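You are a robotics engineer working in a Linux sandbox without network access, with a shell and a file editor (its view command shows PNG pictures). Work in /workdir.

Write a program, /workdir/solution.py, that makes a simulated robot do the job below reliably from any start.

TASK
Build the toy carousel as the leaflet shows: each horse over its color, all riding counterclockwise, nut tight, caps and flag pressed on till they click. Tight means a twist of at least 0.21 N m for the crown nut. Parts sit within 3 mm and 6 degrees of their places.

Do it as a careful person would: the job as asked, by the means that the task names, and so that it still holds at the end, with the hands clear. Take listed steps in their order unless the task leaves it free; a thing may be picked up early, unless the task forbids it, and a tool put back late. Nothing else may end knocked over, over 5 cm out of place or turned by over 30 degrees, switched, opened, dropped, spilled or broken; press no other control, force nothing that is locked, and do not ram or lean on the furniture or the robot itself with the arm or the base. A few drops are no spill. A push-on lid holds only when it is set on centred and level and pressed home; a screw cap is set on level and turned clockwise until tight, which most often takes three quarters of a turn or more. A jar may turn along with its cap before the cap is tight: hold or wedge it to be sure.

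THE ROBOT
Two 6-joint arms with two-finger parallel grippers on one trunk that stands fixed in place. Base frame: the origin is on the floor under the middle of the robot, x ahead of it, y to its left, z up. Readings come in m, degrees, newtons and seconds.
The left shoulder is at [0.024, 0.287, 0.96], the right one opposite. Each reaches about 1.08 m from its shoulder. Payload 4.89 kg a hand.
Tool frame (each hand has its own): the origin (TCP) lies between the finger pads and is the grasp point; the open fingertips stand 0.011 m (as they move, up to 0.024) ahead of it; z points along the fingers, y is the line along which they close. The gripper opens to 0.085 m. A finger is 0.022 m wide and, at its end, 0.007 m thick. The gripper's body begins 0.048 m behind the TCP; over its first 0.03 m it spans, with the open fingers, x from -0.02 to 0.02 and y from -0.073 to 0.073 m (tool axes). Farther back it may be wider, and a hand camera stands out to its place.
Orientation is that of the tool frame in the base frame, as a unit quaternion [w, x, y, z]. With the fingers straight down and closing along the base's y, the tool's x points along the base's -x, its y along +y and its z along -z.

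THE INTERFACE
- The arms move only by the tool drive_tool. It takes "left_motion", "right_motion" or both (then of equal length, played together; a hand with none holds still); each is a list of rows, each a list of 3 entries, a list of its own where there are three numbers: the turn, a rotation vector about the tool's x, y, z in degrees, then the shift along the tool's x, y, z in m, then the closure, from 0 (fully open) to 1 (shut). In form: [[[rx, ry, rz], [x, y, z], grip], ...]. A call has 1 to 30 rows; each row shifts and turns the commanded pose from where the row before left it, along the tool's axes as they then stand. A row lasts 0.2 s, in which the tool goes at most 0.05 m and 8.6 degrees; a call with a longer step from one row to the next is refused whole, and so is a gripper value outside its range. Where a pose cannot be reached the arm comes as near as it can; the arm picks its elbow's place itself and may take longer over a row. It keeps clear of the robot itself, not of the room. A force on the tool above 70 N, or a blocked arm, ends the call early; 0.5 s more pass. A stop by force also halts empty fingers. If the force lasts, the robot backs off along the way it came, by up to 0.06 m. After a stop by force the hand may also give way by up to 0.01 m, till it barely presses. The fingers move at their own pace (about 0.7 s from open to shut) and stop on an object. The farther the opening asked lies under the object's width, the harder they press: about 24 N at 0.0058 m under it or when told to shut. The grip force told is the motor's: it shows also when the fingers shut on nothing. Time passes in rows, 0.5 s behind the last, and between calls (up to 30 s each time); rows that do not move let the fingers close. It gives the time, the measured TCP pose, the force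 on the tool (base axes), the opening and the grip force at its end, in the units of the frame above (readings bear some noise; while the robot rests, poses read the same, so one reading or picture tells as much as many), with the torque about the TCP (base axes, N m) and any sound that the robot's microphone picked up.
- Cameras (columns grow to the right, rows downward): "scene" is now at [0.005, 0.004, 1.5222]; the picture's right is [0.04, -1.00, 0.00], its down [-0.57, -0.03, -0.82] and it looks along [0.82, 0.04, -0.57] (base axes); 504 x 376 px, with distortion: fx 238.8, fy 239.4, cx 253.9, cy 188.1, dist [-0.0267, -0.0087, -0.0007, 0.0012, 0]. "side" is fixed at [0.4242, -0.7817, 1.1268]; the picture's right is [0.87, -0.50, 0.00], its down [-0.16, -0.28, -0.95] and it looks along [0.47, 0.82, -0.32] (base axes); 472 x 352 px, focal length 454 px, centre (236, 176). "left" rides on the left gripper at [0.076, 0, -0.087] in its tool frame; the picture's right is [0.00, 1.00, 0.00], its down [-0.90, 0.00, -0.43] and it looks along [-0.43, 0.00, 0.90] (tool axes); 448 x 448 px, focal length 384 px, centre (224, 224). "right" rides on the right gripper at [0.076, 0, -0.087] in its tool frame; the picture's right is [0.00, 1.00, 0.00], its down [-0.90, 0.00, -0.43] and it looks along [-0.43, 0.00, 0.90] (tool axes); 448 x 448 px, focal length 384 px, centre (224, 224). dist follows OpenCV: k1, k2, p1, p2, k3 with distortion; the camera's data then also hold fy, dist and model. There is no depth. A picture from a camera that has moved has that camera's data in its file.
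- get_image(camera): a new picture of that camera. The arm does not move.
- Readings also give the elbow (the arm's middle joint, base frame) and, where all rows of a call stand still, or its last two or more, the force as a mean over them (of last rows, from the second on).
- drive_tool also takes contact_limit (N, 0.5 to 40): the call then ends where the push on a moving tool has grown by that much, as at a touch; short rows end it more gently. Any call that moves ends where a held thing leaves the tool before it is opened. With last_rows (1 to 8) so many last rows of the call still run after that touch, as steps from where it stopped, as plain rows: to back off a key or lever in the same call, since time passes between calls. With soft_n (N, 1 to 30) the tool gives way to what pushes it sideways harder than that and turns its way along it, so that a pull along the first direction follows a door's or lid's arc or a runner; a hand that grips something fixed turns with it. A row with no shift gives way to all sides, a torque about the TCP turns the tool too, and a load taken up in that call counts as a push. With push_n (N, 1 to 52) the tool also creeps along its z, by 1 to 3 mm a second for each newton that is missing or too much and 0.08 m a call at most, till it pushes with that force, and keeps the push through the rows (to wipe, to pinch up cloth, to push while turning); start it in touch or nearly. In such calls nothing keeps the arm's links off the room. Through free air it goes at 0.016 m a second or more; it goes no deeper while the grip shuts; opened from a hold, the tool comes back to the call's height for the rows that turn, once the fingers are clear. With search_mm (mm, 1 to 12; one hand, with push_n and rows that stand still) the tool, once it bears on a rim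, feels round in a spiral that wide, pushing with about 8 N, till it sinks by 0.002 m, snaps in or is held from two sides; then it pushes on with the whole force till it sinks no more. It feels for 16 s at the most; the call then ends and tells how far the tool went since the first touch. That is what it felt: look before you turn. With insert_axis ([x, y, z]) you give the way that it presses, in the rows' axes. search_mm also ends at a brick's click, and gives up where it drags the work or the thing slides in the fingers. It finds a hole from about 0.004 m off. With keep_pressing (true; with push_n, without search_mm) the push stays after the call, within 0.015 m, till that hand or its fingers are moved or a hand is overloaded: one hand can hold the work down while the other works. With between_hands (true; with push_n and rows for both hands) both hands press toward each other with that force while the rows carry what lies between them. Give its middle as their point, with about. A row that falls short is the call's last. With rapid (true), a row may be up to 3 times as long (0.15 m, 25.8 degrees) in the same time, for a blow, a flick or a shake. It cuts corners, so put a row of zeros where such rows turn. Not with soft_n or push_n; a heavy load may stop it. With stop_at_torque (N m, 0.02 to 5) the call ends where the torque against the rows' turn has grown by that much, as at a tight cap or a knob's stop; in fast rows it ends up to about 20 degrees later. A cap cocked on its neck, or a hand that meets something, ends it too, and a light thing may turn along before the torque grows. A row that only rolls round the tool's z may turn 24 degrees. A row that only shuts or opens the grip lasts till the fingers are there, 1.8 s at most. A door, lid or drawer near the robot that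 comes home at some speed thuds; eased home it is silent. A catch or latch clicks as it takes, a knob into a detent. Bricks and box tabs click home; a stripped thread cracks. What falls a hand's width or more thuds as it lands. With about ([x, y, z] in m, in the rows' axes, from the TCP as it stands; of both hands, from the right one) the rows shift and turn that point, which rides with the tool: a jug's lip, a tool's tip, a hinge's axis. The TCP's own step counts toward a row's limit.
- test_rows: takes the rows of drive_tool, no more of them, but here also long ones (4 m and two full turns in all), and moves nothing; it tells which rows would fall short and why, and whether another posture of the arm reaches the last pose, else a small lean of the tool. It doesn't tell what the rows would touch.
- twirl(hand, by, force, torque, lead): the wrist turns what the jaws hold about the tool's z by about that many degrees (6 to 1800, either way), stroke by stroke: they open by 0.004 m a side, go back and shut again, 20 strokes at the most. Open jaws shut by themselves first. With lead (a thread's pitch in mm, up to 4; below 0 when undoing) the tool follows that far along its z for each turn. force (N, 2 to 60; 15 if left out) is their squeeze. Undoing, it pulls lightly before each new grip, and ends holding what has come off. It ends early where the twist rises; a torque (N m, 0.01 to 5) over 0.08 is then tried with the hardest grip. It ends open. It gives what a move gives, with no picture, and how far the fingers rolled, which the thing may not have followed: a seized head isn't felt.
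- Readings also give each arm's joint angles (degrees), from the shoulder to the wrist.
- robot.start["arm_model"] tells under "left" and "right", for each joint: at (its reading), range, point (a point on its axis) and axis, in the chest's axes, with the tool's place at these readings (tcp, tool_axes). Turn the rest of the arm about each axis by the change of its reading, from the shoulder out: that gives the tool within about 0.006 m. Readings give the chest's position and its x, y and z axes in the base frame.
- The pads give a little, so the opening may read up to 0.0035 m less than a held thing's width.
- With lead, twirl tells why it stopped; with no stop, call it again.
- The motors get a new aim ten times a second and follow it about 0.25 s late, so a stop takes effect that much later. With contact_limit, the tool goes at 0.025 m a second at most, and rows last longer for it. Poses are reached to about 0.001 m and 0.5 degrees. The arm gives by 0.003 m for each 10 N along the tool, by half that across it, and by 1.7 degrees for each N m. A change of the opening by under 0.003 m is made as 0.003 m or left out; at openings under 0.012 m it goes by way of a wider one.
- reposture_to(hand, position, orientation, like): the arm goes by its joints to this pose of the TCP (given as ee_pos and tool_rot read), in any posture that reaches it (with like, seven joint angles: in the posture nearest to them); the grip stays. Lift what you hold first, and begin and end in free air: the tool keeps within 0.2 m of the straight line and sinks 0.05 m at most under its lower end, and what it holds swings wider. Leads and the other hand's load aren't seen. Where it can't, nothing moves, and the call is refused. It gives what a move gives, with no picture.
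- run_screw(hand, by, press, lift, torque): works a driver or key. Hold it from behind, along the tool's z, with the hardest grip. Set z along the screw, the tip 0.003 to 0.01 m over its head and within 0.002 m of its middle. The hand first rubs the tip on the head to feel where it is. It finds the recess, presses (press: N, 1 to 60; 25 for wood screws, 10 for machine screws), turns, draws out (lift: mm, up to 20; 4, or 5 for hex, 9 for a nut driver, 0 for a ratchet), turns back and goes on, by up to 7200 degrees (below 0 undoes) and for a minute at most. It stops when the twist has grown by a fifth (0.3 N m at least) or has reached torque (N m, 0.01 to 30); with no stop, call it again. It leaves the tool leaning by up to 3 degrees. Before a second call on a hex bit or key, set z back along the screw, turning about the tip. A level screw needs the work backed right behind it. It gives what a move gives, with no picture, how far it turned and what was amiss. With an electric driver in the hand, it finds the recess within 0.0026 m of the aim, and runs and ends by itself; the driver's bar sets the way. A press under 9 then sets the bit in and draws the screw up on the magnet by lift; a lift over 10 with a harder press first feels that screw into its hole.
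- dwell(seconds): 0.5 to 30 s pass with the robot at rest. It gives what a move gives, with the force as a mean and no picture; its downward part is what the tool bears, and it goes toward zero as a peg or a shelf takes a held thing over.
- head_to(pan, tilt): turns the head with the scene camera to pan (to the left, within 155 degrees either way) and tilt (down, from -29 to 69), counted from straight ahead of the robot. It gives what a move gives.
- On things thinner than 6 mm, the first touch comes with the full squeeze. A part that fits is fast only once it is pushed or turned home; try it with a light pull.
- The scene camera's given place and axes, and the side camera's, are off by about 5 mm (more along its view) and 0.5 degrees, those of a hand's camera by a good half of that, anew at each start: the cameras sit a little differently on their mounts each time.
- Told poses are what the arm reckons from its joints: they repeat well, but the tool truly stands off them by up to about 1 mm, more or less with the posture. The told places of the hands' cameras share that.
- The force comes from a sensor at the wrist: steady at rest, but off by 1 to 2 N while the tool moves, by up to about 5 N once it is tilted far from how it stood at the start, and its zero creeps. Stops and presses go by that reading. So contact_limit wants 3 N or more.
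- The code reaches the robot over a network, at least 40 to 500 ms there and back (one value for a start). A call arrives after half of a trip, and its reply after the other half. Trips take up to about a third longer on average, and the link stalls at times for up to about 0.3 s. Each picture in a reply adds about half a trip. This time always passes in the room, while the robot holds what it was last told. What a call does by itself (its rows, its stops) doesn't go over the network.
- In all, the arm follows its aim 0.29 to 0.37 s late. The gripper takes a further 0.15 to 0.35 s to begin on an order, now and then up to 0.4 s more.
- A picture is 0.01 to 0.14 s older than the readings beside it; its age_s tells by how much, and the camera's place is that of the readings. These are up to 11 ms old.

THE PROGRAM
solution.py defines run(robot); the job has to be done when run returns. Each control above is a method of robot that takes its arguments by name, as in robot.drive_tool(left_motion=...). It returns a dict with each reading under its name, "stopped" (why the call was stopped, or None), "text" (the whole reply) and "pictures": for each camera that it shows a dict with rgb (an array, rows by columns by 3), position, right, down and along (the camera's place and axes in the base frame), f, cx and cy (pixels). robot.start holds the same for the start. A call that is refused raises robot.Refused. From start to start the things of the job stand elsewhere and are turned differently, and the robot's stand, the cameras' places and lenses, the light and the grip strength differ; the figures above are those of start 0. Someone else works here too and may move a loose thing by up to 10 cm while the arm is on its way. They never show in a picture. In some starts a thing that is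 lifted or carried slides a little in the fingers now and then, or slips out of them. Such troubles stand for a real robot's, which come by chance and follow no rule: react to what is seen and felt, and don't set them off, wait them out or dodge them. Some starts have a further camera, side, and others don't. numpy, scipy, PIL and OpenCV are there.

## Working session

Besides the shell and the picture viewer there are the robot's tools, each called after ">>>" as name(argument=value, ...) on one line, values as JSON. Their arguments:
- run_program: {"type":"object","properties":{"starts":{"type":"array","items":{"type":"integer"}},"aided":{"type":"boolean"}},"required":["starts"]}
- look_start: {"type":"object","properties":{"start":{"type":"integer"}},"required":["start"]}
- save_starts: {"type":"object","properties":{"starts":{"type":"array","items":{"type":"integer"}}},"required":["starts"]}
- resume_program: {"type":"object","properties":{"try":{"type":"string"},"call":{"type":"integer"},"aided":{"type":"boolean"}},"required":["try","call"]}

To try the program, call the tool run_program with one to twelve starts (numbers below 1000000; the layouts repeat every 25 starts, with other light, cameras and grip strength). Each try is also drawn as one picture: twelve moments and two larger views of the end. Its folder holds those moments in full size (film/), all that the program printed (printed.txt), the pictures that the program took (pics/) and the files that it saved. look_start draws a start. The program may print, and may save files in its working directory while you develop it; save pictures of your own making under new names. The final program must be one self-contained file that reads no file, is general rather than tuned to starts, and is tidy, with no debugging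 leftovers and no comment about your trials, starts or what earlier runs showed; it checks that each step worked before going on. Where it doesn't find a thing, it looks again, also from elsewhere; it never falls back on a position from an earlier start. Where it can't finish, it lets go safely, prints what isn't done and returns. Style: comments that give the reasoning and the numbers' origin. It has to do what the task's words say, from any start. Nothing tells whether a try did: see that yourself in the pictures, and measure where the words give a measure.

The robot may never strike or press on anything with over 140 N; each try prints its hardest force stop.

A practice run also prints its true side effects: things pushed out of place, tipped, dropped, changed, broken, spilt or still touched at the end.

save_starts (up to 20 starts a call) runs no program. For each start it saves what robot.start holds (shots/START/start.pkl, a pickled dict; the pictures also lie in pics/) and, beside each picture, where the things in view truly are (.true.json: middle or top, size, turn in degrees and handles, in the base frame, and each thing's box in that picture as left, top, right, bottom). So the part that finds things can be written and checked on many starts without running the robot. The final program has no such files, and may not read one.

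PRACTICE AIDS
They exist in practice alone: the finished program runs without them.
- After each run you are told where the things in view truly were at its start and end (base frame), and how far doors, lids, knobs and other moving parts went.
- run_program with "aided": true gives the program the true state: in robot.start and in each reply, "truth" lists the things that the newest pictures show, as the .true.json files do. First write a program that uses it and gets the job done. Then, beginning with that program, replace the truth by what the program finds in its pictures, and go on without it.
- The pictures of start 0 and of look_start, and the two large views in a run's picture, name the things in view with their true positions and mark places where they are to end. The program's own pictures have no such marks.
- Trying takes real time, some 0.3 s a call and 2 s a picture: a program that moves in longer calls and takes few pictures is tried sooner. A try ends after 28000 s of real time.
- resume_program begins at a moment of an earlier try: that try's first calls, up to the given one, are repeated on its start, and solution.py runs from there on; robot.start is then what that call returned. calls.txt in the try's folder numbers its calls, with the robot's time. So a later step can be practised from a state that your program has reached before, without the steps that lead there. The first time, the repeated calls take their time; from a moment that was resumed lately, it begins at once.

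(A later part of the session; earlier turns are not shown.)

```bash
cd /workdir; cat src/e_plan.py
```

```text
# ---------------------------------------------------------------------------------------
# Planning: which hand takes a part how, and by which way it goes.
# ---------------------------------------------------------------------------------------

# Where the pads may meet each kind of part (mm): the point, the part's width there, the turns
# that the closing line may have from the part's y, and how far the tips may go past the point.
# The first hold is the best: a pole along the pads' whole length doesn't turn in them. The
# pennant stands aslant between them, so that the camera doesn't see it edge on.
ACROSS, EITHER_WAY = [(0, 0, 0)], [(0, 0, 0), (0, 0, 180)]
HOLDS = {
    'column': [((0, 0, 94), 38, ACROSS, (10,))],
    'pole': [((0, 0, 77), 7.8, ACROSS, (17,)), ((0, 0, 93), 7.8, ACROSS, (12,))],
    'horse': [((x, 0, 30), 16, EITHER_WAY, (8,)) for x in (0, -21, 21)],
    'cap': [((0, 0, 8), 17.5, ACROSS, (4, 2.5))],
    'canopy': [((0, 0, 52), 29.7, ACROSS, (7, 5, 3))],
    'nut': [((0, 0, 7.5), 27, ACROSS, (5, 3.5, 2))],
    'flag': [((0, 0, 8), 19, [(0, 0, 25), (0, 0, 205)], (4, 2.5))],
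    'deck': [((0, 0, 168), 7.5, [(0, 0, turn) for turn in range(0, 360, 20)], (10,))],
    'rack': [((0, 0, 14), 44, EITHER_WAY, (8, 4))],
}
# Further holds for a fallen part: wherever it lies free along its length, and a horse by chest
# and tail, by rump and hind feet, or by the head.
LYING_HOLDS = {
    'column': [((0, 0, z), 38, ACROSS, (10,)) for z in (72, 52, 28)],
    'pole': [((0, 0, 49), 14.3, ACROSS, (5, 3.5, 2))]
    + [((0, 0, z), 7.8, ACROSS, (9, 5)) for z in (97, 70, 20)],
    'horse': [((-5, 0, 15), 63, [(0, 0, 90), (0, 0, -90)], (8, 5, 3)),
              ((-22, 0, 19.5), 39, [(90, 0, 0), (-90, 0, 0)], (6, 3)),
              ((23, 0, 54), 16, EITHER_WAY, (6, 3))],
}
ROOM = 14 * MM          # the fingers go down this much wider than the part (or half that),
RELEASE = 9 * MM        # and let go by this much
STEEPEST = 56           # degrees from straight down; beyond it the wrist nears the table
SLANT = 0.55            # the sine of how far the closing line may be off level
HEADINGS = np.arange(0, 360, 10.0)
STRAYS = 0.1            # how far someone else may move a thing
GOOD = 12               # a plan that costs less has room to spare


class Move:
    """One carry: the arm, the part's pose in its tool frame, the part's width between the
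    pads, how wide the fingers go down round it, and its pose afterwards."""

    def __init__(self, cost, part, arm=None, grasp=None, width=None, opening=None, to=None):
        self.cost, self.part, self.arm = cost, part, arm
        self.grasp, self.width, self.opening, self.to = grasp, width, opening, to
        self.is_relay = False


def cheapest(moves):
    return min(filter(None, moves), key=lambda move: move.cost, default=None)


def grasps(kind, upright):
    """Yields, for each hold and turn of the closing line, the part's width, the line's direction,
    and tool poses in the part's frame (pitches about the line x spots on the pads) with costs."""
    holds = HOLDS[kind] + ([] if upright else LYING_HOLDS.get(kind, []))
    for rank, (point, width, turns, depths) in enumerate(holds):
        x, depth = np.array(list(product((0, -3, 3, -6, 6), depths))).T
        cost = abs(x) / 12 + (depths[0] - depth) / 4 + 3 * (rank > 0)
        on_pad = pose(place=-np.c_[x * MM, 0 * x, fingertip(width * MM) - depth * MM])
        pitched = tool_at(np.zeros(3), 0, np.arange(-172.5, 181, 7.5))[:, None] @ on_pad
        for line in pose(turns, np.array(point) * MM):
            yield width * MM, line[:3, 1], line @ pitched, cost


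def level_spins(part, T, line):
    """Groups of turns about the bore by which a part at T is held with the closing line fairly
    level; within a group the hand leans alike."""
    if not has_heading(part, T):
        return [HEADINGS]
    spins = np.zeros(1)
    if part.kind != 'horse' and not is_upright(T):
        spins = bearing(T[2, :2]) - bearing(line) + np.arange(0, 360, 45)
    return spins[abs(spin(spins)[:, :3, :3] @ line @ T[2, :3]) < SLANT, None]


def balls_of(part, T):
    return np.c_[put(T, part.shape.balls[:, :3]), part.shape.balls[:, 3]]


class Planner:
    """Knows where the things are, and finds poses and ways among them."""

    def __init__(self, robot):
        self.arms = [Arm(robot, 'left'), Arm(robot, 'right')]
        self.parts = make_kit()
        self.deck, self.canopy, self.rack = self.parts[:3]
        self.table = 0.74       # a usual table's height, till the cameras have measured it
        self.caution = []       # further posts, where unseen things may stand
        self.cells = grid((0.4, -0.8), (1.1, 0.8), 0.01)
        self.bare = np.zeros(self.cells.shape[:2], bool)    # cells that showed the table's top

    def kind(self, kind):
        return [part for part in self.parts if part.kind == kind]

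    def relocate(self, part, T):
        """A part takes along what it carries."""
        for rider in self.parts:
            if rider.on is part:
                rider.pose = T @ inv(part.pose) @ rider.pose
        part.pose = T

    def set_on(self, part):
        """A part's pose on the carousel: at its seat, or short of it if it is not yet fast."""
        short = 0 if part.fast else STEPS[part.kind][2] * MM
        return self.deck.pose @ seat_of(part.kind, part.disc) @ shift(z=short)

    def pole_at(self, T):
        """The mounted pole that a part at T is on, in a list; it passes between the fingers."""
        return [pole for pole in self.kind('pole')
                if pole.on is self.deck and norm(pole.pose[:2, 3] - T[:2, 3]) < 0.01]

    def posts(self, *without):
        without = [*without, *(arm.load for arm in self.arms)]
        return np.vstack([np.zeros((0, 4)), *self.caution] + [
            p.posts() for p in self.parts
            if p.pose is not None and p not in without and (p.on is None or p.on not in without)])

    def gaps(self, arm, joints, balls, posts):
        """The least gap to things and to the table, for each posture."""
        T, links = arm.posture(joints)
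        centres = np.concatenate([put(T, balls[:, :3]), links], -2)
        radii = np.r_[balls[:, 3], np.full(links.shape[-2], 0.07)]
        return clearance(centres, radii, posts), (centres[..., 2] - radii).min(-1) - self.table

    def rate(self, arm, T, openings, posts, rise=0.0, margin=1.5 * MM):
        """The cost of tool poses: inf where the arm can't stand there or rise from there."""
        joints, above = arm.joints(T), arm.joints(moved(T, rise * UP))
        tilt = 180 - lean(T)
        # The other arm waits beyond 0.45 m on its own side, and a wall may be near.
        wrist = -arm.side * (T[:, 1, 3] - arm.hand * T[:, 1, 2])
        fine = (arm.reaches(joints) & arm.reaches(above) & (tilt < STEEPEST + 1.5 - margin / MM)
                & (abs(joints[:, 5] - above[:, 5]) < 90) & (wrist > -0.28) & (wrist < 0.72))
        cost = np.full(len(T), np.inf)
        if fine.any():
            balls = np.vstack([hand_balls(w) for w in openings])
            gap, floor = self.gaps(arm, joints[fine], balls, posts)
            elbow = np.minimum(joints[fine, 2], above[fine, 2] + 5)
            # A camera on the upper side of a leaning hand sees little past the held part.
            cost[fine] = np.where(
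                (gap > margin) & (floor > margin - 0.3 * MM),
                (tilt[fine] / 35) ** 2 + 2 * np.maximum(T[fine, 2, 0], 0)
                + (np.maximum(32 - elbow, 0) / 14) ** 2 + (np.maximum(9 - gap / MM, 0) / 4) ** 2
                + (joints[fine, 5] / 200) ** 2 + np.maximum(-wrist[fine], 0) * 3, np.inf)
        return cost

    def best_pose(self, T, openings, posts, rise):
        """The arm and the one of the tool poses T that suit best; None if there are none."""
        cost = np.array([self.rate(arm, T, openings, posts, rise) for arm in self.arms])
        arm, index = np.unravel_index(cost.argmin(), cost.shape)
        return (self.arms[arm], T[index]) if np.isfinite(cost.min()) else None

    def carry(self, part, start, to, rise):
        """The best way to take a part from the pose start to the pose to in one grasp.
        rise is how far above its new place it has to come in."""
        around, others = (self.posts(part, *self.pole_at(T)) for T in (start, to))
        if part.kind != 'flag':     # a finger that meets its pennant only rolls it over
            around = np.vstack([around, part.posts(start) - (0, 0, 0, 2 * MM * (lean(start) > 8))])
        floors = np.maximum(put(np.array([start, to]), part.shape.corners)[..., 2].min(1),
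                            self.table) + 1.5 * MM
        best = Move(np.inf, part)
        for width, line, holds, costs in grasps(part.kind, is_upright(start)):
            pads, taken = hand_balls(width)[:15], level_spins(part, start, line)
            # Only a round part may end turned about its bore in another way than it was.
            pairs = (zip(taken, taken) if has_heading(part, shift()) else
                     product(taken, level_spins(part, to, line)))
            for one, other in pairs:
                picks, places = start @ spin(one), to @ spin(other)
                ends = np.array([picks[0], places[0]])[:, None, None] @ holds
                slant = abs(ends[:, 0, 0, 2, 1])
                # The pads keep off what the part rests on, so it may be let go up to 4 mm high.
                lows = (put(ends, pads[:, :3])[..., 2] - pads[:, 3]).min(-1)
                high = np.maximum(floors[1] - lows[1], 0)
                fine = ((lows[0] > floors[0]) & (high < 4 * MM) & (slant.max() < SLANT)
                        & (lean(ends).min(0) > 180 - STEEPEST))
                own = np.where(fine, costs + high / (3 * MM) + 10 * slant @ slant, np.inf)
                for i, j in enumerate(own.argmin(1)):
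                    hold, stops = holds[i, j], moved(places, high[i, j] * UP)
                    for arm, room in product(self.arms, (ROOM, ROOM / 2)):
                        cost = own[i, j] + GOOD * (room < ROOM)
                        if cost >= best.cost:
                            continue
                        a = self.rate(arm, picks @ hold, (width + room,), around, 0.05)
                        if cost + a.min() >= best.cost:
                            continue
                        b = self.rate(arm, stops @ hold, (width, width + RELEASE), others, rise)
                        if part.kind == 'cap':
                            # Seen along its horse, a pole's tip is hidden or hard to make out.
                            b += 3 * ((stops @ hold)[:, :3, 1] @ to[:3, 1]) ** 8
                        cost, turn = cost + a.min() + 1.5 * b.min(), spin(one[a.argmin()])
                        if cost < best.cost:
                            best = Move(cost, part, arm, inv(turn @ hold), width, width + room,
                                        stops[b.argmin()] @ inv(turn))
        return best if best.arm else None

    def can_take(self, part):
        return self.carry(part, part.pose, part.pose, 0) is not None

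    def spots(self, part):
        """Some free places on the table for a part, those that both arms reach well first."""
        room = part.shape.radius + 0.02
        cells = self.cells[cv2.distanceTransform(np.uint8(self.bare), cv2.DIST_L2, 5) > room * 100]
        for x, y, _, radius in self.posts(part):
            cells = cells[norm(cells - (x, y)) > radius + room + 0.01]
        cells, spots = cells[np.argsort(norm((cells - (0.66, 0)) * (1.5, 1)))], []
        while len(cells) and len(spots) < 5:
            spots.append(np.r_[cells[0], self.table])
            cells = cells[norm(cells - cells[0]) > 0.07]
        return spots

    def relay(self, part, to, rise):
        """A carry to a stop on the table, from which the part gets on: there it changes hands,
        or is taken anew. A fallen part is stood up; if need be it is first laid on its side,
        or let go so aslant that it topples there."""
        T = part.pose
        if not self.can_take(part):
            return None
        move = None if part.kind == 'pole' else self.stopover(part, stood_up(T), to, rise)
        if move or part.kind == 'canopy' or is_upright(T) and part.kind != 'pole':
            return move
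        side = stood_up(T, T[2, :3] * (part.kind != 'horse', 1, 0) + (0, 1e-6, 0))
        move = self.stopover(part, side, to, rise)
        if move is None and not is_upright(T):
            move = self.aside(part, T @ pose(turn_of(inv(T) @ side) / 3))
        return move

    def stopover(self, part, rest, to, rise):
        """The best carry to a free spot where the part rests like that, at any heading."""
        best = None
        for spot in self.spots(part):
            for heading in range(0, 360, 30) if has_heading(part, rest) else [0]:
                stop, onward = set_down(part.shape, spin(heading) @ rest, spot), (to, rise)
                if not is_upright(stop) and part.kind != 'pole':
                    onward = set_down(part.shape, stood_up(stop), spot), 0.03
                first = self.carry(part, part.pose, stop, 0.03)
                second = first and self.carry(part, stop, *onward)
                if second:
                    first.cost += second.cost + 4
                    first.is_relay, best = True, cheapest([best, first])
            if best and best.cost < GOOD + 10:
                break
        return best

    def direct(self, part, to, rise):
        """A carry straight to the carousel. A hold that turns a part over is shallow, so it
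        is used there only for a pole, which can't be stood up elsewhere."""
        if is_upright(part.pose) or part.kind == 'pole':
            return self.carry(part, part.pose, to, rise)
        return None

    def in_the_way(self, part, T, margin):
        """The loose things that would be within margin of a part at T, the nearest first."""
        own = part.posts(T)
        gaps = {p: (norm(own[:, None, :2] - posts[:, :2]) - own[:, 3:] - posts[:, 3]).min()
                for p in self.parts if p is not part and p.on is None for posts in [p.posts()]}
        return sorted((p for p in gaps if gaps[p] < margin), key=gaps.get)

    def aside(self, part, rest):
        """The best carry to any free spot, where the part is let go like that."""
        move = cheapest(self.carry(part, part.pose, set_down(part.shape, T, spot), 0.03)
                        for spot in self.spots(part)[:3] for T in turned(part, rest)[::3])
        if move:
            move.cost, move.is_relay = move.cost + 3 * GOOD, True
        return move

    def make_room(self, part):
        """A carry of something else that keeps the hands from a part. Small things go to a free
        spot. Rack and deck go only once, and by less than the 5 cm that the job allows."""
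        near, blind = self.in_the_way(part, part.pose, 0.1), []
        for thing in sorted(near, key=lambda p: p.kind not in STEPS):
            was = thing.pose
            if thing.kind in STEPS:
                moves = [self.aside(thing, was)]
                blind += moves
            elif thing.nudges or self.canopy.on:
                continue
            else:
                stops = (moved(was, 0.042 * way) for way in spin(HEADINGS[::3])[:, :3, 0])
                moves = (self.carry(thing, was, T, 0.03) for T in stops
                         if not self.in_the_way(thing, T, 4 * MM))
            for move in filter(None, moves):
                self.relocate(thing, move.to)
                helps = self.can_take(part)
                self.relocate(thing, was)
                if helps:
                    return move
        return next(filter(None, blind), None)

    def viewpoint(self, arm, target, distance, heading=0.0, tilt=0.0):
        """A tool pose whose camera looks at target from about that far; None if there is
        none. The heading counts from the direction in which the arm reaches out."""
        T = tool_at(target, bearing(target - arm.base) + heading, tilt)
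        farther = distance + np.array([0, 0.03, 0.06, 0.1, 0.14])[:, None]
        T = T @ pose(place=-CAMERA_PLACE - CAMERA_AXIS * farther)
        fine = np.isfinite(self.rate(arm, T, (WIDE_OPEN,), self.posts(), margin=15 * MM))
        return T[fine][0] if fine.any() else None

    def climb(self, arm, T, height):
        """Postures that raise the tool: straight up as far as the arm reaches, and from
        there by the shoulder alone, which swings it up and a little back."""
        count = int(np.ceil(height / 0.03))
        joints = arm.joints(moved(np.repeat(T[None], count + 1, 0),
                                  np.linspace(0, height, count + 1)[:, None] * UP))
        for i in range(1, count + 1):
            if not arm.reaches(joints[i]) or abs(joints[i] - joints[i - 1]).max() > 30:
                swing = np.degrees(height / count / (arm.upper + arm.fore))
                joints[i] = joints[i - 1] - swing * np.array([0, 1, 0, 1, 0, 0])
        return joints

    def raised(self, arm, T, height):
        return arm.posture(self.climb(arm, T, height)[-1])[0]

    def route(self, arm, goal, opening):
        """Tool poses up, and from there across and down to goal, no higher than it takes to
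        pass everything by 12 mm. What slips out of the fingers then doesn't fall far."""
        balls = [hand_balls(arm.opening), hand_balls(opening)]
        balls = np.vstack(balls + ([balls_of(arm.load, arm.grasp)] if arm.load else []))
        posts = np.vstack([self.posts()] + [p.posts() + (0, 0, 0, STRAYS) for p in self.parts
                                            if p.lost and p.pose is not None])
        if np.isnan(arm.joints(np.array([arm.aim, goal]))).any():
            raise Trouble('a pose is out of reach')
        heights = (0, 0.02, 0.045, 0.075, 0.11, 0.15, 0.2, 0.26, 0.32)
        ups, downs = ([(h, joints) for h in heights for joints in [self.climb(arm, T, h)]
                       if np.min(self.gaps(arm, joints[-1], balls, posts)) > 12 * MM]
                      for T in (arm.aim, goal))
        for _, up, down in sorted(((a + 1.1 * b, up, down[::-1]) for a, up in ups
                                   for b, down in downs), key=lambda way: way[0]):
            across = arm.sweep(up[-1], down[0])
            way = np.linspace(up[-1], down[0], 3 * len(across) + 1)
            if np.min(self.gaps(arm, way, balls, posts)) > 12 * MM:
                # A row of rest at each corner keeps the lagging arm from cutting it.
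                rising = arm.through([*up[1:], *up[1:][-1:]], arm.aim)
                return rising, arm.through([*across, *down[:-1][:1], *down[1:]],
                                           (rising or [arm.aim])[-1])
        raise Trouble('there is no free way')

    def go(self, arm, goal, opening=None):
        """Move an arm, with the other one out of the way."""
        for other in self.arms:
            if other is not arm:
                self.park(other)
        self.travel(arm, goal, arm.opening if opening is None else opening)

    def park(self, arm):
        """Beside the table's front corner, where the other arm doesn't come."""
        place = np.array([0.48, -0.52 * arm.side, 1.04])
        if norm(arm.aim[:3, 3] - place) > 0.02:
            self.travel(arm, tool_at(place), arm.opening)

    def travel(self, arm, goal, opening):
        rising, onward = self.route(arm, goal, opening)
        if opening != arm.opening:
            # The fingers move only once they are clear of what they have let go.
            if rising:
                arm.play(rising, rest=0)
            arm.set_opening(opening)
            rising = []
        arm.play(rising + onward)
```

```bash
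cd /workdir; cat src/f_look.py
```

```text
# ---------------------------------------------------------------------------------------
# Keeping track: every picture is checked against all that should show in it.
# ---------------------------------------------------------------------------------------

# Tool poses (x, y to the arm's own side, height over the table, heading, tilt) from which a
# hand's camera takes in its half of all that the arms can reach.
LOOKOUTS = ((0.66, 0.14, 0.32, 0, 0), (0.66, 0.44, 0.32, 0, 0), (0.83, 0.42, 0.31, 10, 8),
            (0.82, 0.15, 0.31, -10, 8))
# Headings and tilts that see the deck from all sides, for finding the camera's error.
AROUND = ((-80, 0), (-45, 25), (0, 35), (45, 25), (80, 0), (0, 0))
# No loose part stands taller than 0.115 m.
UNKNOWN_GROUND = np.array([0.8, 0, 0.115, 0.8])


class Lookout:
    def __init__(self, robot, world):
        self.robot, self.world = robot, world

    def others(self, *without):
        return [(p.shape, p.pose) for p in self.world.parts
                if not (p.lost or p in without or p.on and p.on.lost)]

    def anchor(self):
        """The part by which the carousel is seen from above."""
        return self.world.canopy if self.world.canopy.on else self.world.deck

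    def snap(self, arm):
        picture = arm.listen(self.robot.get_image(camera=arm.name))['pictures'][arm.name]
        arm.idle_force = arm.read('wrist_force')
        view = View(picture, arm.eye, arm.read('gripper_width'))
        arm.eye.note(arm.measured(), view.told)
        if arm.eye.table_colour is None:
            arm.eye.learn_table(view.rgb)
        arm.aim = moved(arm.aim, view.tool[:3, 3] - arm.aim[:3, 3])
        cells = self.world.cells
        pixels = view.project(np.dstack([cells, np.full(cells.shape[:2], self.world.table)]))
        is_table = view.sample(view.odds[..., :1], pixels)[..., 0] > 0.6
        self.world.bare |= view.inside(pixels) & is_table
        return view

    def set_level(self, arm):
        """The arms' heights differ by a millimetre or two; all go by the one at work."""
        world = self.world
        for part in world.parts:
            if part.pose is not None:
                part.pose = moved(part.pose, (arm.eye.table_height - world.table) * UP)
        world.table = arm.eye.table_height

    def look(self, arm, *closely):
        """Take a picture and bring all poses up to date. The anchor and the parts named are
        measured; for other loose things it is enough that they are still there."""
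        self.set_level(arm)
        view, anchor = self.snap(arm), self.anchor()
        view.fits = {}
        if arm.load:
            self.measure_grasp(view, arm)
        loose = [p for p in self.world.parts if p.on is None and p is not self.world.deck]
        for part in dict.fromkeys([anchor, *closely, *loose]):
            if not (part.lost or part is arm.load or part.on and part.on.lost) and view.shows(part):
                self.track(view, part, part is anchor or part in closely)
        for part in self.world.parts:
            if part.lost and not part.fallen:
                self.spot(part, [view])
        return view

    def refit(self, view, part, T, reach=16):
        """The part's fit near T, with the play that it has where it is. One picture tells
        little along its line of sight, so heights are taken from what the part rests on."""
        world, others, pivot = self.world, self.others(part), None
        if part is self.anchor():
            # This height is left a little free, so that the errors of arm and camera are
            # the same for the carousel as for the part in the hand.
            T = moved(T, (world.table - world.deck.pose[2, 3]) * UP)
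            free = slack(part, T, 3, 0.8)
        elif part.on is world.rack:
            free, pivot = freedom((1.3, 1.3, 0), (0.5, 0.5, 0)), T[:3, 3]
        elif part.on is world.deck:
            seat = world.deck.pose @ seat_of(part.kind, part.disc)
            T = moved(stood_up(T), np.r_[seat[:2, 3] - T[:2, 3], 0])
            free = slack(part, T, 0.7, 1.5 * (part.kind == 'nut'))
            if part.disc:
                # A pole leans by up to 3 degrees in its hole, with all that is on it.
                free = freedom((1.5, 1.5, 8 * has_heading(part, T)), (0.4, 0.4, 0))
                pivot = (world.deck.pose @ SEATS[part.disc])[:3, 3] + 20 * MM * UP
        else:
            free = slack(part, T, 4, 0)
        # A horse on its pole can swing all the way round, and a flag roll as it is taken.
        swings = part.kind == 'flag' or part.kind == 'horse' and part.on is world.deck
        fits = []
        for turn in sorted(range(-150, 181, 30), key=abs) if swings else [0]:
            fits.append(Fit([view], part.shape, T @ spin(turn), others, free, reach, pivot))
            if fits[-1].support > (0.9 if part.kind == 'flag' else 0.6) or fits[0].share < 0.4:
                break
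        # A pennant seen edge on has no outline to be wrong with, so more edges count for more.
        return max(fits, key=lambda fit: fit.agreement * fit.count ** 0.3)

    def track(self, view, part, closely):
        world = self.world
        if not closely:
            outline = Outline(view, part.shape, part.pose, self.others(part), 4)
            if outline.share < 0.6 or outline.support(part.pose)[0] > 0.45:
                return
        fit = view.fits[part] = self.refit(view, part, part.pose, 16 if closely else 10)
        if part is self.anchor():
            if fit.support > (0.5 if fit.count > 50 else 0.85) and fit.count > 20:
                world.relocate(world.deck, fit.pose @ inv(part.pose) @ world.deck.pose)
            elif fit.support < 0.5 and fit.count > 50:
                part.lost = True
        elif fit.support > 0.55 and fit.share > 0.3:
            world.relocate(part, fit.pose)
        elif fit.support < 0.35 and fit.share > 0.5 and fit.count > 20:
            part.lost = part.on is not world.deck

    def measure_grasp(self, view, arm):
        """Where the held part truly is: as it was taken, or else slid down and turned about
        the closing line. A held pole mirrors what lies under it, so it is placed by feel."""
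        part, closing = arm.load, view.tool[:3, 1]
        axes = np.transpose([np.cross(closing, UP), closing, UP])
        others, fits = self.others(part), []
        for slid in (0, 4, 11) if part.kind != 'pole' else ():
            free = freedom((0.5, 5 if slid else 1.5, 0.7), (0.7, 0.5, 3 if slid else 0.5), axes)
            fits.append(Fit([view], part.shape, moved(view.tool @ arm.taken, -slid * MM * UP),
                            others, free, 16, view.tool[:3, 3]))
            if fits[-1].support > 0.65 and fits[-1].strain < 3.5:
                break
        best = max(fits, key=lambda fit: fit.agreement - fit.strain ** 2 / 200, default=None)
        if best:
            view.fits[part] = best
        if best and best.support > 0.5:
            arm.grasp = inv(view.tool) @ best.pose
        self.world.relocate(part, view.tool @ arm.grasp)

    def rod_top(self, view):
        """The rod's tip. The canopy has some play on the rod, so where it stands in for the
        deck the tip is measured on its own."""
        T = self.world.deck.pose
        if view and self.world.canopy.on:
            fit = Fit([view], ROD_END, T, self.others(self.world.deck),
                      freedom((0, 0, 0), (0.7, 0.7, 0.4)), 6)
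            T = fit.pose if fit.support > 0.6 and fit.count > 20 else T
        return put(T, ROD_END.height * UP[None])[0]

    def spot(self, part, views):
        """Search pictures for a part that stands or lies as it did before, but elsewhere."""
        world = self.world
        if part.kind == 'pole' and (part.pose is None or is_upright(part.pose)):
            return False
        carousel = part is world.canopy and part.on
        level = world.table + (STEPS['canopy'][0] * MM if carousel else 0)
        rests = FLAG_RESTS if part.kind == 'flag' else [shift()]
        if part.pose is not None and not is_upright(part.pose):
            rests = [part.pose]
        for view in views:
            fit = search([view], part, self.others(part), level, rests,
                         15 if part is world.deck and part.pose is None else 0)
            if fit:
                self.found(part, fit.pose)
                return True
        return False

    def found(self, part, T):
        world = self.world
        if part is world.rack and part.pose is None:
            for pole, hole in zip(world.kind('pole'), RACK_HOLES):
                pole.pose, pole.on = T @ hole, part
        if part.pose is None:
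            part.pose = T
        elif part is world.rack and T[:3, 0] @ part.pose[:3, 0] < 0:
            world.relocate(part, T @ spin(180))     # its two ends look alike
        elif part is world.canopy and part.on:
            world.relocate(world.deck, moved(world.deck.pose, T[:3, 3] - part.pose[:3, 3]))
        else:
            world.relocate(part, T)
        for other in world.parts:
            if other is part or other.on is part:
                other.lost = other.fallen = False

    def visit(self, arm, target, distance, heading=0.0, tilt=0.0):
        """Bring the arm's camera to bear on a point, if it can get there."""
        T = self.world.viewpoint(arm, target, distance, heading, tilt)
        if T is not None:
            self.world.go(arm, T, WIDE_OPEN)
        return T is not None

    def tour(self, arm):
        """Goes through the arm's lookouts, yielding at each."""
        for x, y, z, heading, tilt in LOOKOUTS:
            place = (x, -arm.side * y, self.world.table + z)
            self.world.go(arm, tool_at(place, -arm.side * heading, tilt), WIDE_OPEN)
            yield

    def survey(self):
        """Each hand finds its camera's error on the deck, then the parts on its side."""
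        world = self.world
        world.caution = [UNKNOWN_GROUND + (0, 0, world.table, 0)]
        for arm in world.arms[::-1]:
            self.adjust(arm)
            views = [self.snap(arm) for _ in self.tour(arm)]
            for part in world.parts:
                if part.lost:
                    self.spot(part, views)
        world.caution = []
        self.find_lost()

    def adjust(self, arm):
        """Calibrates a camera. The views keep wide of the rod and must all agree, as the deck
        may be moved meanwhile."""
        world, deck = self.world, self.world.deck
        for _ in range(4):
            deck.lost = True
            if not any(self.spot(deck, [self.snap(arm)]) for _ in self.tour(arm)):
                continue
            world.caution[1:], views = [deck.posts() + (0, 0, 0, STRAYS)], []
            for heading, tilt in AROUND:
                if self.visit(arm, deck.pose[:3, 3] + DECK_TOP * UP, 0.29, heading, tilt):
                    views.append(self.snap(arm))
                    if Fit(views[-1:], DECK, deck.pose, [], slack(deck, deck.pose, 6, 6),
                           16).support < 0.55:
                        break
            else:
                T, support = calibrate(arm.eye, views, deck.pose)
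                if support > 0.65:
                    arm.eye.table_height = T[2, 3]
                    self.set_level(arm)
                    deck.pose = T
                    return
            arm.eye.error = shift()
        raise Trouble('the deck was not found')

    def find_lost(self):
        """Find all that isn't where it was, the carousel first. Meanwhile the hands stay high."""
        world = self.world
        while lost := [part for part in [self.anchor(), *world.parts] if part.lost]:
            world.caution = [UNKNOWN_GROUND + (0, 0, world.table, 0)]
            try:
                self.find(lost[0])
            finally:
                world.caution = []

    def show(self, point, distance, heading, tilt):
        """The arm that was brought to look at a point; None if neither can."""
        for arm in sorted(self.world.arms, key=lambda arm: norm(point - arm.base)):
            if self.visit(arm, point, distance, heading, tilt):
                return arm
        return None

    def inspect(self, parts):
        """Measure parts on the deck, from as many sides as it takes to see each one well."""
        parts = sorted(parts, key=lambda part: -part.pose[0, 3])
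        for heading, tilt in ((0, 10), (50, 10), (-50, 10), (0, 0), (25, 25), (-25, 25)) * 2:
            arm = parts and self.show(parts[0].middle(), 0.22, heading, tilt)
            if arm:
                fits = self.look(arm, *parts).fits
                if self.anchor().lost:
                    raise Trouble('the carousel is not where it was')
                parts = [part for part in parts if part not in fits
                         or fits[part].support < 0.6 or fits[part].share < 0.6]

    def find(self, part):
        """Look for a part round where it was, from several sides, then all over the table."""
        def sights():
            if part.pose is not None:
                near = np.r_[part.middle()[:2], self.world.table + 0.03]
                for heading, tilt in ((0, -10), (70, 0), (-70, 0), (0, 20)):
                    yield self.show(near, 0.33, heading, tilt)
            for arm in self.world.arms:
                yield from (arm for _ in self.tour(arm))

        for arm in filter(None, sights()):
            view = self.look(arm)
            is_loose = part.kind in STEPS and part.on is not self.world.deck
            if part.lost and is_loose and not self.is_seated(part, view):
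                self.examine(part, view)
            if not part.lost:
                return
        raise Trouble(f'the {part.name} was not found')

    def is_seated(self, part, view):
        """A part that slipped when it was on its pin already has slid down to its seat."""
        deck = self.world.deck
        if part.pose is None or norm(part.pose[:2, 3] - deck.pose[:2, 3]) > 0.1:
            return False
        part.on = deck
        fit = self.refit(view, part, self.world.set_on(part))
        if fit.support > 0.6 and fit.share > 0.4:
            part.pose, part.lost, part.fallen, deck.lost = fit.pose, False, False, False
        else:
            part.on = None
        return not part.lost

    def examine(self, part, view):
        """A fallen part may lie in any way, also on or against other things. One picture can't
        tell how, so a likely patch of its colour is looked at from three sides."""
        world, others, shape = self.world, self.others(part), part.shape
        for blob in stray_blobs(view, part, others, world.table)[:4]:
            # It is a little above what its line of sight would meet without it.
            behind = view.camera[2, 3] + view.rays(blob)[2] * view.trace(blob[None], others)[1][0]
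            level = np.clip(behind, world.table, world.table + DECK_TOP)
            hints = [Fit([view], shape, T, others, freedom((10, 10, 10), (4, 4, 12)), 16)
                     for T in guesses(view, part, others, blob, level, attitudes(part), 6)]
            hints = [fit for fit in hints if min(fit.support, fit.ground, fit.share + 0.1) > 0.4]
            if not hints:
                continue
            heart = put(max(hints, key=lambda fit: fit.agreement).pose, shape.heart[None])[0]
            arms = (self.show(heart, 0.2 + shape.radius, heading, tilt)
                    for heading, tilt in ((0, 0), (65, 15), (-65, 15), (30, 25), (-30, 25)))
            views = [self.snap(arm) for arm in islice(filter(None, arms), 3)]
            fit = tumbled((views + [view])[:3], part, others, heart)
            if fit.support > 0.55:
                self.found(part, self.settled(part, fit.pose))
                part.on = None
                return

    def settled(self, part, T):
        """A measured pose, made exact where it is clear how the part must stand."""
        # The column's ends look alike; carried toward the deck, it topples that way.
        onward = unit((self.world.deck.pose - T)[:3, 3] * (1, 1, 0))
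        if part.kind == 'column' and T[:3, 2] @ (UP + onward) < 0:
            T = T @ shift(z=COLUMN.height) @ pitch(180)
        if np.radians(lean(T)) * part.shape.radius < 2 * MM:
            T = stood_up(T)
            if T[2, 3] < self.world.table + 3 * MM:
                T[2, 3] = self.world.table
        return T
```

```bash
cd /workdir; cat src/g_job.py
```

```text
# ---------------------------------------------------------------------------------------
# The job.
# ---------------------------------------------------------------------------------------

HOVER = 0.06            # the hand looks at a part from this far above its grasp,
ABOVE = 0.025           # and at a pin with the part held this far above it
CREEP = 2 * MM          # a row's step where a touch is due: it then ends at under 10 N
TOUCH = 4               # N; the force reading is off by 1 to 2 N in motion
HARDEST = 56            # N; push fits take 45 N at the most
TWIST = 0.3             # N m; well over the 0.21 asked, as the reading is off by about 0.05
PITCH = 1.25            # mm, of the rod's thread
FASTENED = ('cap', 'nut', 'flag')
SEARCHED = ('pole', 'nut', 'flag')      # these are held stiffly enough to be rubbed about
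# Offsets for a part that has caught: a widening spiral whose steps cross its middle.
PECKS = np.array([k ** 0.6 * np.array([np.cos(2.6 * k), np.sin(2.6 * k), 0])
                  for k in range(10)]) * 0.9 * MM


class Job:
    def __init__(self, robot):
        self.robot = robot
        self.world = Planner(robot)
        self.lookout = Lookout(robot, self.world)
        self.deck = self.world.deck

    def mounted(self, kind):
        return [part for part in self.world.kind(kind) if part.on is self.deck]

    def persist(self, step, kind):
        """Call a step till it tells that all is done; after trouble, look and try anew."""
        troubles = 0
        for _ in range(60):
            try:
                self.empty_hands()
                self.lookout.find_lost()
                if step(kind):
                    return
            except (Trouble, self.robot.Refused) as trouble:
                troubles += 1
                print(f'Trouble: {trouble}')
                if troubles > 11:
                    raise
        raise Trouble('no headway')

    def build(self):
        self.lookout.survey()
        for kind in STEPS:
            # The deck can be carried by its rod only till the canopy is on.
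            if kind in ('column', 'canopy'):
                self.persist(self.bring_near, 'deck')
            self.persist(self.mount_next, kind)
            if kind == 'cap':
                self.persist(self.true_up, kind)

    # -- Taking and setting down --------------------------------------------------------

    def reach_for(self, move):
        """Hover over the part till it is seen to lie still, then go down round it."""
        world, arm, part = self.world, move.arm, move.part
        for _ in range(3):
            before = part.pose
            world.go(arm, moved(part.pose @ inv(move.grasp), HOVER * UP), move.opening)
            self.lookout.look(arm, part)
            if part.lost or part.on and part.on.lost:
                raise Trouble(f'the {part.name} is not where it was')
            if part.kind != 'horse' and not is_upright(before):
                # However far it is seen to be rolled, the closing line stays level.
                roll = spin(turn_of(inv(before) @ part.pose)[2])
                move.grasp, move.to = move.grasp @ roll, move.to @ roll
            if norm(part.pose[:3, 3] - before[:3, 3]) < 4 * MM:
                break
        else:
            raise Trouble(f'the {part.name} keeps moving')
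        T = part.pose @ inv(move.grasp)
        posts = world.posts(part, *world.pole_at(part.pose))
        if np.isinf(world.rate(arm, T[None], (move.opening,), posts, margin=0)):
            raise Trouble(f'the {part.name} has to be taken in another way')
        self.descend(arm, T)

    def descend(self, arm, T):
        arm.play(arm.line(moved(T, 0.03 * UP), 0.02))
        if arm.play(arm.line(T, 4 * MM), touch=TOUCH + 1) and arm.aim[2, 3] > T[2, 3] + 3 * MM:
            raise Trouble('the fingers met something on their way down')

    def pick(self, move):
        arm, part = move.arm, move.part
        self.reach_for(move)
        arm.set_opening(0)
        width = arm.read('gripper_width')
        if not 0.8 * move.width - 1.5 * MM < width < move.width + 4 * MM:
            arm.set_opening(move.opening)
            part.lost = part.fallen = part.kind in STEPS
            raise Trouble(f'the fingers missed the {part.name}')
        # The pads centre the part and square it up; what is left of the arm's error is a
        # turn about the closing line and a shift across it.
        error = inv(arm.measured()) @ part.pose @ inv(move.grasp)
        arm.taken = pose(turn_of(error) * (0, 1, 0), error[:3, 3] * (1, 0, 1)) @ move.grasp
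        arm.load, arm.grasp, arm.width = part, arm.taken, width
        arm.origin, part.on = (part.pose, part.on), None

    def release(self, arm):
        part = arm.load
        self.world.relocate(part, arm.measured() @ arm.grasp)
        arm.load = None
        arm.set_opening(min(arm.width + RELEASE, WIDE_OPEN))

    def put_down(self, arm, to):
        """Lower the held part till the table takes it."""
        world, part = self.world, arm.load
        to = moved(to, (world.table - put(to, part.shape.corners)[:, 2].min()) * UP)
        world.go(arm, moved(to @ inv(arm.grasp), 0.02 * UP))
        self.lookout.look(arm)
        T = to @ inv(arm.grasp)
        arm.play(arm.line(moved(T, 0.02 * UP)))
        arm.play(arm.line(moved(T, -3 * MM * UP), CREEP), touch=TOUCH)
        self.release(arm)
        world.relocate(part, moved(part.pose, (to[2, 3] - part.pose[2, 3]) * UP))
        part.lost = part.fallen = not is_upright(to)      # it may roll or topple
        # A part that was turned over may overhang the fingers, so they leave along their length.
        back = arm.aim @ shift(z=-0.04)
        if arm.reaches(arm.joints(back)):
            arm.play(arm.line(back, 0.015))

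    def put_away(self, arm):
        """Lay the held part on a free spot, as it was taken; a pole goes back in the rack."""
        world, part = self.world, arm.load
        was, holder = arm.origin
        if holder is world.rack and not holder.lost:
            world.go(arm, moved(was @ inv(arm.grasp), 0.04 * UP))
            view = self.lookout.look(arm)
            if not holder.lost and self.lower(arm, was, moved(was, 19 * MM * UP), view.tool):
                self.release(arm)
                part.on = holder
                return
        T = stood_up(was) if is_upright(was) else was
        stops = [set_down(part.shape, spin(heading) @ T, spot)
                 for spot in world.spots(part) for heading in range(0, 360, 45)]
        cost = world.rate(arm, np.reshape(stops, (-1, 4, 4)) @ inv(arm.grasp),
                          (arm.width, arm.width + RELEASE), world.posts(), 0.03, -3 * MM)
        if not np.isfinite(cost).any():
            raise Trouble(f'there is no place to put the {part.name} down')
        self.put_down(arm, stops[cost.argmin()])
        part.lost = part.fallen = part is not self.deck     # it may have been seen wrongly

    def empty_hands(self):
        """After trouble: note what has fallen, and put away what is still held."""
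        for arm in self.world.arms:
            part = arm.load
            if part and arm.holds():
                self.put_away(arm)
            elif part:
                T = arm.measured() @ arm.grasp
                T = set_down(part.shape, T, np.r_[T[:2, 3], self.world.table])
                self.world.relocate(part, T)
                arm.load, part.lost, part.fallen = None, True, part is not self.deck
                self.robot.dwell(seconds=2)     # it may still be rolling
                arm.set_opening(min(arm.width + RELEASE, WIDE_OPEN))

    # -- Mounting -------------------------------------------------------------------------

    def mount_next(self, kind):
        """Mount one more part of a kind, or make the last one fast. True when all are done."""
        world = self.world
        for part in self.mounted(kind):
            if kind in FASTENED and not part.fast and part.tries < (7 if kind == 'nut' else 3):
                if kind != 'flag' or not self.set_right(part):
                    part.tries += 1
                    (self.tighten if kind == 'nut' else self.press)(part)
                return False
        loose = [part for part in world.kind(kind) if part.on is not self.deck]
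        if not loose:
            return True
        move, disc = self.choose(kind, loose)
        if kind == 'canopy' and not move.is_relay:
            # Once held, it hides the whole carousel from the camera.
            if self.lookout.visit(move.arm, self.deck.pose[:3, 3] + 0.12 * UP, 0.24):
                self.lookout.look(move.arm)
        self.pick(move)
        move.part.disc = disc
        if move.is_relay:
            self.put_down(move.arm, move.to)
        else:
            self.insert(move.arm, move.to)
        return False

    def choose(self, kind, loose):
        """The next carry. The far discs come first, while nothing stands before them."""
        world, deck = self.world, self.deck
        taken = [part.disc for part in self.mounted(kind)]
        discs = [None] if len(world.kind(kind)) == 1 else sorted(
            (c for c in COLOURS if c not in taken), key=lambda c: -(deck.pose @ SEATS[c])[0, 3])
        rise, plans = (STEPS[kind][1] + 15) * MM, []
        for way, disc in product((world.direct, world.relay), discs):
            move = cheapest(way(part, deck.pose @ seat_of(kind, disc), rise)
                            for part in loose if kind != 'horse' or part.colour == disc)
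            if move and move.cost < GOOD + 10 * move.is_relay:
                return move, disc
            plans += [(move, disc)] if move else []
        if plans:
            return min(plans, key=lambda plan: plan[0].cost)
        for move in filter(None, map(world.make_room, loose)):
            move.is_relay = True
            move.part.nudges += move.part.kind not in STEPS
            return move, None
        for part in loose:
            part.lost = part.fallen = True      # it may have been seen wrongly
        raise Trouble(f'no way was found to bring a {kind} to its place')

    def target(self, part, to, view):
        """The held part's pose at its seat, and where it first meets the pin's tip or the
        hole. A round part keeps the heading of the pose to."""
        seat = self.deck.pose @ seat_of(part.kind, part.disc)
        if part.shape.is_round:
            seat = moved(to, seat[:3, 3] - to[:3, 3])
        if part.disc is None:
            seat = moved(seat, np.r_[self.lookout.rod_top(view)[:2] - seat[:2, 3], 0])
        entry = moved(seat, STEPS[part.kind][1] * MM * UP)
        for pole in self.world.pole_at(seat):
            entry[:2, 3] = put(pole.pose, POLE.height * UP[None])[0, :2]
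        return seat, entry

    def hover(self, arm, to):
        """Hold the part over its entry, so high that the pin still shows past it, and look
        till it is seen to be there. Gives the seat, the entry and the tool's pose."""
        world, part = self.world, arm.load
        seat, entry = self.target(part, to, None)
        for _ in range(4):
            # If the carousel was moved, a round part may have to be turned to suit the arm.
            turns = wrap(HEADINGS) if part.shape.is_round else np.zeros(1)
            cost = abs(turns) / 4 + world.rate(
                arm, seat @ spin(turns) @ inv(arm.grasp), (arm.width, arm.width + RELEASE),
                world.posts(*world.pole_at(seat)), entry[2, 3] - seat[2, 3], 0)
            if np.isinf(cost.min()):
                raise Trouble(f'the {part.name} does not get to its place as it is held')
            turn = spin(turns[cost.argmin()])
            T = moved(entry @ turn, ABOVE * UP) @ inv(arm.grasp)
            if norm(T[:2, 3] - arm.aim[:2, 3]) < 0.01 and norm(turn_of(inv(T) @ arm.aim)) < 8:
                arm.play(arm.line(T, 0.01))
            else:
                world.go(arm, T)
            view = self.lookout.look(arm, *world.pole_at(seat))
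            if self.lookout.anchor().lost:
                raise Trouble('the carousel is not where it was')
            seat, entry = self.target(part, seat @ turn, view)
            if (norm(part.pose[:2, 3] - entry[:2, 3]) < 3 * MM
                    and norm(turn_of(inv(part.pose) @ entry)) < 1.5):
                break
        return seat, entry, view.tool

    def insert(self, arm, to):
        part = arm.load
        part.clicks = self.clicks()
        for _ in range(3):
            to, entry, tool = self.hover(arm, to)
            if self.lower(arm, to, entry, tool):
                break
        else:
            raise Trouble(f'the {part.name} does not go on')
        if part.kind == 'cap':
            # Held, it stays level and its pole upright; at about 20 N the fingers slide.
            self.push(arm, part, 20, 5 * MM)
        if part.kind == 'horse':
            self.rock_back(arm, to)
        self.release(arm)
        part.on, part.tries = self.deck, 0
        part.pose = moved(to, (self.world.set_on(part)[2, 3] - to[2, 3]) * UP)
        self.confirm(arm, part)

    def lower(self, arm, seat, entry, tool):
        """Bring the held part from over its entry down to its seat; True if it got there,
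        else it is drawn back. tool is the tool's pose as the last picture told it."""
        depth, rest = entry[2, 3] - seat[2, 3], STEPS[arm.load.kind][2] * MM
        if self.engage(arm, moved(arm.aim, entry[:3, 3] - (tool @ arm.grasp)[:3, 3]), entry):
            # A leaning pole is met at its tip, and then drawn upright.
            if norm(seat[:2, 3] - entry[:2, 3]) > 0.5 * MM:
                arm.nudge(np.r_[seat[:2, 3] - entry[:2, 3], 0], CREEP)
            # A long part rubs on its pin with up to 8 N, and may catch on the rod's steps.
            for attempt, limit in enumerate((6, 8, 10, 10, 12, 12)):
                if arm.height(seat) < rest + 2.5 * MM:
                    return True
                if attempt:
                    # Rubbed to and fro under a light push, it drops as it crosses the middle.
                    arm.play([moved(arm.aim, 0.65 * by - 1.5 * MM * UP)
                              for by in np.repeat(PECKS[7::-1], 2, axis=0)])
                arm.nudge(-(arm.height(seat) + 2 * MM) * UP, CREEP, limit + 4 * (depth > 0.03))
            # It may only have slid in the fingers; from so near, its weight takes it home.
            if arm.height(seat) < min(depth - 3 * MM, 14 * MM):
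                return True
        arm.nudge((ABOVE - arm.height(entry)) * UP, 5 * MM)
        return False

    def engage(self, arm, start, entry):
        """Get the held part's bore over its pin, or a pole into its hole. By the pictures it
        is at its entry when the tool is at start, but they err by up to 2 mm."""
        def sinks(limit):
            arm.nudge((start[2, 3] - 8 * MM - arm.aim[2, 3]) * UP, CREEP, limit)
            return arm.height(entry) < -3 * MM

        kind = arm.load.kind
        for attempt, offset in enumerate(PECKS):
            arm.nudge(np.r_[(start[:3, 3] + offset - arm.aim[:3, 3])[:2], 0], 0.01)
            if sinks(TOUCH):
                return True
            early = arm.height(entry)
            if early > 12 * MM:
                return False
            if early > 1 * MM and attempt == 0:
                # It hangs lower than was thought. If it was seen in the fingers, it is that
                # much farther along the camera's line of sight.
                sight = (arm.aim @ arm.grasp)[:3, 3] - put(arm.aim, CAMERA_PLACE[None])[0]
                by = -early * (UP if kind == 'pole' else sight / sight[2])
                arm.taken = arm.grasp = inv(arm.aim) @ moved(arm.aim @ arm.grasp, by)
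                start = moved(start, -by)
            if kind in SEARCHED:
                # A firmer push comes first: it may be on the slope of the mouth already.
                if not sinks(2 * TOUCH):
                    arm.feel_for_hole()
                return arm.height(entry) < -3 * MM
            # It is lifted for each new try, since rubbing would only drag a pole along.
            arm.nudge(3 * MM * UP)
        return False

    def rock_back(self, arm, seat):
        """A horse is heavier in front and tips its pole forward as far as the hole lets it.
        Drawn back once, it levers the pole's foot to the front of the hole, and itself comes
        to the back of its play on the pole. Then both stay upright."""
        unloaded = moved(arm.aim, (arm.read('ee_pos')[2] - arm.aim[2, 3]) * UP)
        arm.play([moved(unloaded, -back * MM * seat[:3, 0])
                  for back in (0, 2, 3.5, 3.5, 3.5, 2.6, 1.7, 0.8)])

    def confirm(self, arm, part):
        """See that a part which was let go sits where it should."""
        arm.play(arm.through(self.world.climb(arm, arm.aim, 0.045)[1:], arm.aim))
        fit = self.lookout.look(arm, part).fits.get(part)
        if fit and fit.share > 0.5 and fit.support < 0.3 and fit.count > 15:
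            part.on, part.lost, part.fallen, part.fast = None, True, True, False
            raise Trouble(f'the {part.name} did not stay in its place')

    # -- Making fast ----------------------------------------------------------------------

    def clicks(self):
        return sum(arm.clicks for arm in self.world.arms)

    def push(self, arm, part, most, travel):
        """Press down, harder step by step, till the part clicks, the force is the most
        allowed or the hand has gone so far."""
        # The arm gives twice as much along the tool as across it. The aim allows for that and
        # keeps the hand in its place, for a pole under load leans wherever it is let.
        step = arm.aim[:3, :3] @ (GIVE * -8 * arm.aim[2, :3])
        start = arm.read('ee_pos')
        for _ in range(16):
            gone, force = start - arm.read('ee_pos'), arm.read('wrist_force') - arm.idle_force
            part.fast = self.clicks() > part.clicks
            if part.fast or force[2] > most or gone[2] > travel:
                return
            arm.play([moved(arm.aim, step + 0.7 * gone * (1, 1, 0))], rest=3)

    def press(self, part):
        """Push a cap or the flag home with the fingertips. On the flag they stand 7 mm
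        apart, astride its staff and pennant."""
        world, is_flag = self.world, part.kind == 'flag'
        opening, top = (7 * MM, 16.6 * MM) if is_flag else (0.0, CAP.height)
        headings = bearing(part.pose[:2, 0]) + (np.array([0, 180]) if is_flag else HEADINGS)
        # A leaning hand bears with the lower edge of its tips, which are 22 mm wide.
        T = np.concatenate([tool_at((0, 0, top), headings, tilt)
                            @ shift(np.sign(tilt) * 10.5 * MM, 0, -fingertip(opening))
                            for tilt in (0, *range(10, 50, 5), -10, -20, -30)])
        posts = world.posts(part, *world.pole_at(part.pose))
        best = world.best_pose(moved(T, part.pose[:3, 3]), (opening,), posts, 0.03)
        if best is None:
            raise Trouble(f'no hand gets at the {part.name}')
        arm, T, before = *best, part.pose[:3, 3]
        world.go(arm, moved(T, 0.035 * UP), opening)
        self.lookout.look(arm, part)
        if self.lookout.anchor().lost or norm(part.pose[:3, 3] - before) > 8 * MM:
            return
        arm.play(arm.line(moved(T, part.pose[:3, 3] - before + 8 * MM * UP), 0.01), rest=4)
        if arm.nudge(-16 * MM * UP, CREEP, TOUCH):
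            self.push(arm, part, HARDEST, 8 * MM)
        self.confirm(arm, part)
        part.fast = self.clicks() > part.clicks

    def over_rod(self, deck_pose, height):
        """Upright tool poses on the rod's axis, with the tips that far over the table."""
        return tool_at(deck_pose[:3, 3] + (height + fingertip(27 * MM)) * UP, HEADINGS)

    def tighten(self, nut):
        """Screw the nut down by two more turns, or till it is tight."""
        world, opening = self.world, 27 * MM + ROOM
        T = self.over_rod(self.deck.pose, nut.pose[2, 3] - self.deck.pose[2, 3] + 3 * MM)
        best = world.best_pose(T, (opening,), world.posts(), 0.0)
        if best is None:
            raise Trouble('no hand gets upright over the nut')
        arm, T = best
        world.go(arm, world.raised(arm, T, 0.04), opening)
        view = self.lookout.look(arm, nut)
        if self.lookout.anchor().lost or norm(self.deck.pose[:2, 3] - T[:2, 3]) > 8 * MM:
            return
        place = np.r_[self.lookout.rod_top(view)[:2], nut.pose[2, 3] + 3 * MM + fingertip(27 * MM)]
        T = moved(T, place - T[:3, 3])
        arm.play(arm.through(world.climb(arm, T, 0.02)[:0:-1], arm.aim))
        if arm.play(arm.line(T, CREEP), touch=TOUCH) and arm.aim[2, 3] > T[2, 3] + 3 * MM:
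            raise Trouble('the fingers met something on their way down')
        stop = arm.note(self.robot.twirl(hand=arm.name, by=720, lead=PITCH, torque=TWIST))
        nut.pose = moved(nut.pose, (arm.measured()[2, 3] - T[2, 3]) * UP)
        arm.aim = arm.measured()
        arm.set_opening(opening)
        self.confirm(arm, nut)
        gap = nut.pose[2, 3] - self.deck.pose[2, 3] - STEPS['nut'][0] * MM
        nut.fast = 'torque asked for' in (stop or '') and gap < 2.5 * MM

    def true_up(self, _):
        """Look the horses over while they can still be got at. True if all stood right."""
        self.lookout.inspect(self.mounted('horse'))
        return not any([self.set_right(horse) for horse in self.mounted('horse')])

    def set_right(self, part):
        """Take a mounted part anew if it is turned by over 3 degrees, or leans so far that a
        cap on it is over 2.5 mm off (the job allows 6 and 3). Tells whether it did."""
        world, to = self.world, self.world.set_on(part)
        is_off = abs(turn_of(inv(part.pose) @ to)[2]) > 3 or lean(part.pose) > 1.5
        move = is_off and part.nudges < 4 and world.carry(part, part.pose, to, 0)
        if not move:
            return False
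        part.nudges += 1
        self.reach_for(move)
        arm, to = move.arm, world.set_on(part)
        arm.set_opening(0)
        arm.play(np.array(arm.line(to, CREEP, part.pose)) @ inv(move.grasp))
        if part.kind == 'horse':
            self.rock_back(arm, to)
        arm.set_opening(move.width + RELEASE)
        part.pose = to
        self.confirm(arm, part)
        return True

    def bring_near(self, _):
        """The nut is turned with the hand upright over the rod. If the deck stands too far off
        for that, it is carried the least way that will do; small things in that way go first."""
        world, deck = self.world, self.deck

        def in_reach(T, elbow):
            poses = self.over_rod(T, ROD_END.height - 10 * MM)
            return any((arm.reaches(joints) & (joints[:, 2] > elbow)).any()
                       for arm in world.arms for joints in [arm.joints(poses)])

        def cost(T):
            far = norm(T[:2, 3] - deck.pose[:2, 3])
            return far + (far > 0.045) + sum(0.015 if p.shape.radius < 0.06 else 2
                                             for p in world.in_the_way(deck, T, 12 * MM))

        if in_reach(deck.pose, 15):
            return True
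        places = [moved(deck.pose, np.r_[by, 0])
                  for by in grid((-0.16, -0.08), (0, 0.085), 0.008).reshape(-1, 2)]
        to = min((T for T in places if in_reach(T, 20)), key=cost, default=None)
        if to is None:
            return True
        world.caution = [deck.posts(to)]
        moves = [world.aside(part, part.pose) for part in world.in_the_way(deck, to, 12 * MM)]
        world.caution = []
        move = cheapest(moves or [world.carry(deck, deck.pose, to, 0.03)])
        if move:
            self.pick(move)
            self.put_down(move.arm, move.to)
        return move is None

    def finish(self):
        """Let go of everything, get clear, and tell what isn't done."""
        try:
            self.empty_hands()
            for arm in self.world.arms:
                self.world.park(arm)
        except (Trouble, self.robot.Refused) as trouble:
            print(f'Not done: getting the hands clear, as {trouble}.')
        for kind in STEPS:
            parts = self.world.kind(kind)
            left = [p for p in parts if p.on is not self.deck or kind in FASTENED and not p.fast]
            if left:
                print(f'Not done: {kind} ({len(left)} of {len(parts)}).')


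def run(robot):
    job = Job(robot)
    try:
        job.build()
    except (Trouble, robot.Refused) as trouble:
        print(f'Giving up: {trouble}')
    job.finish()
```

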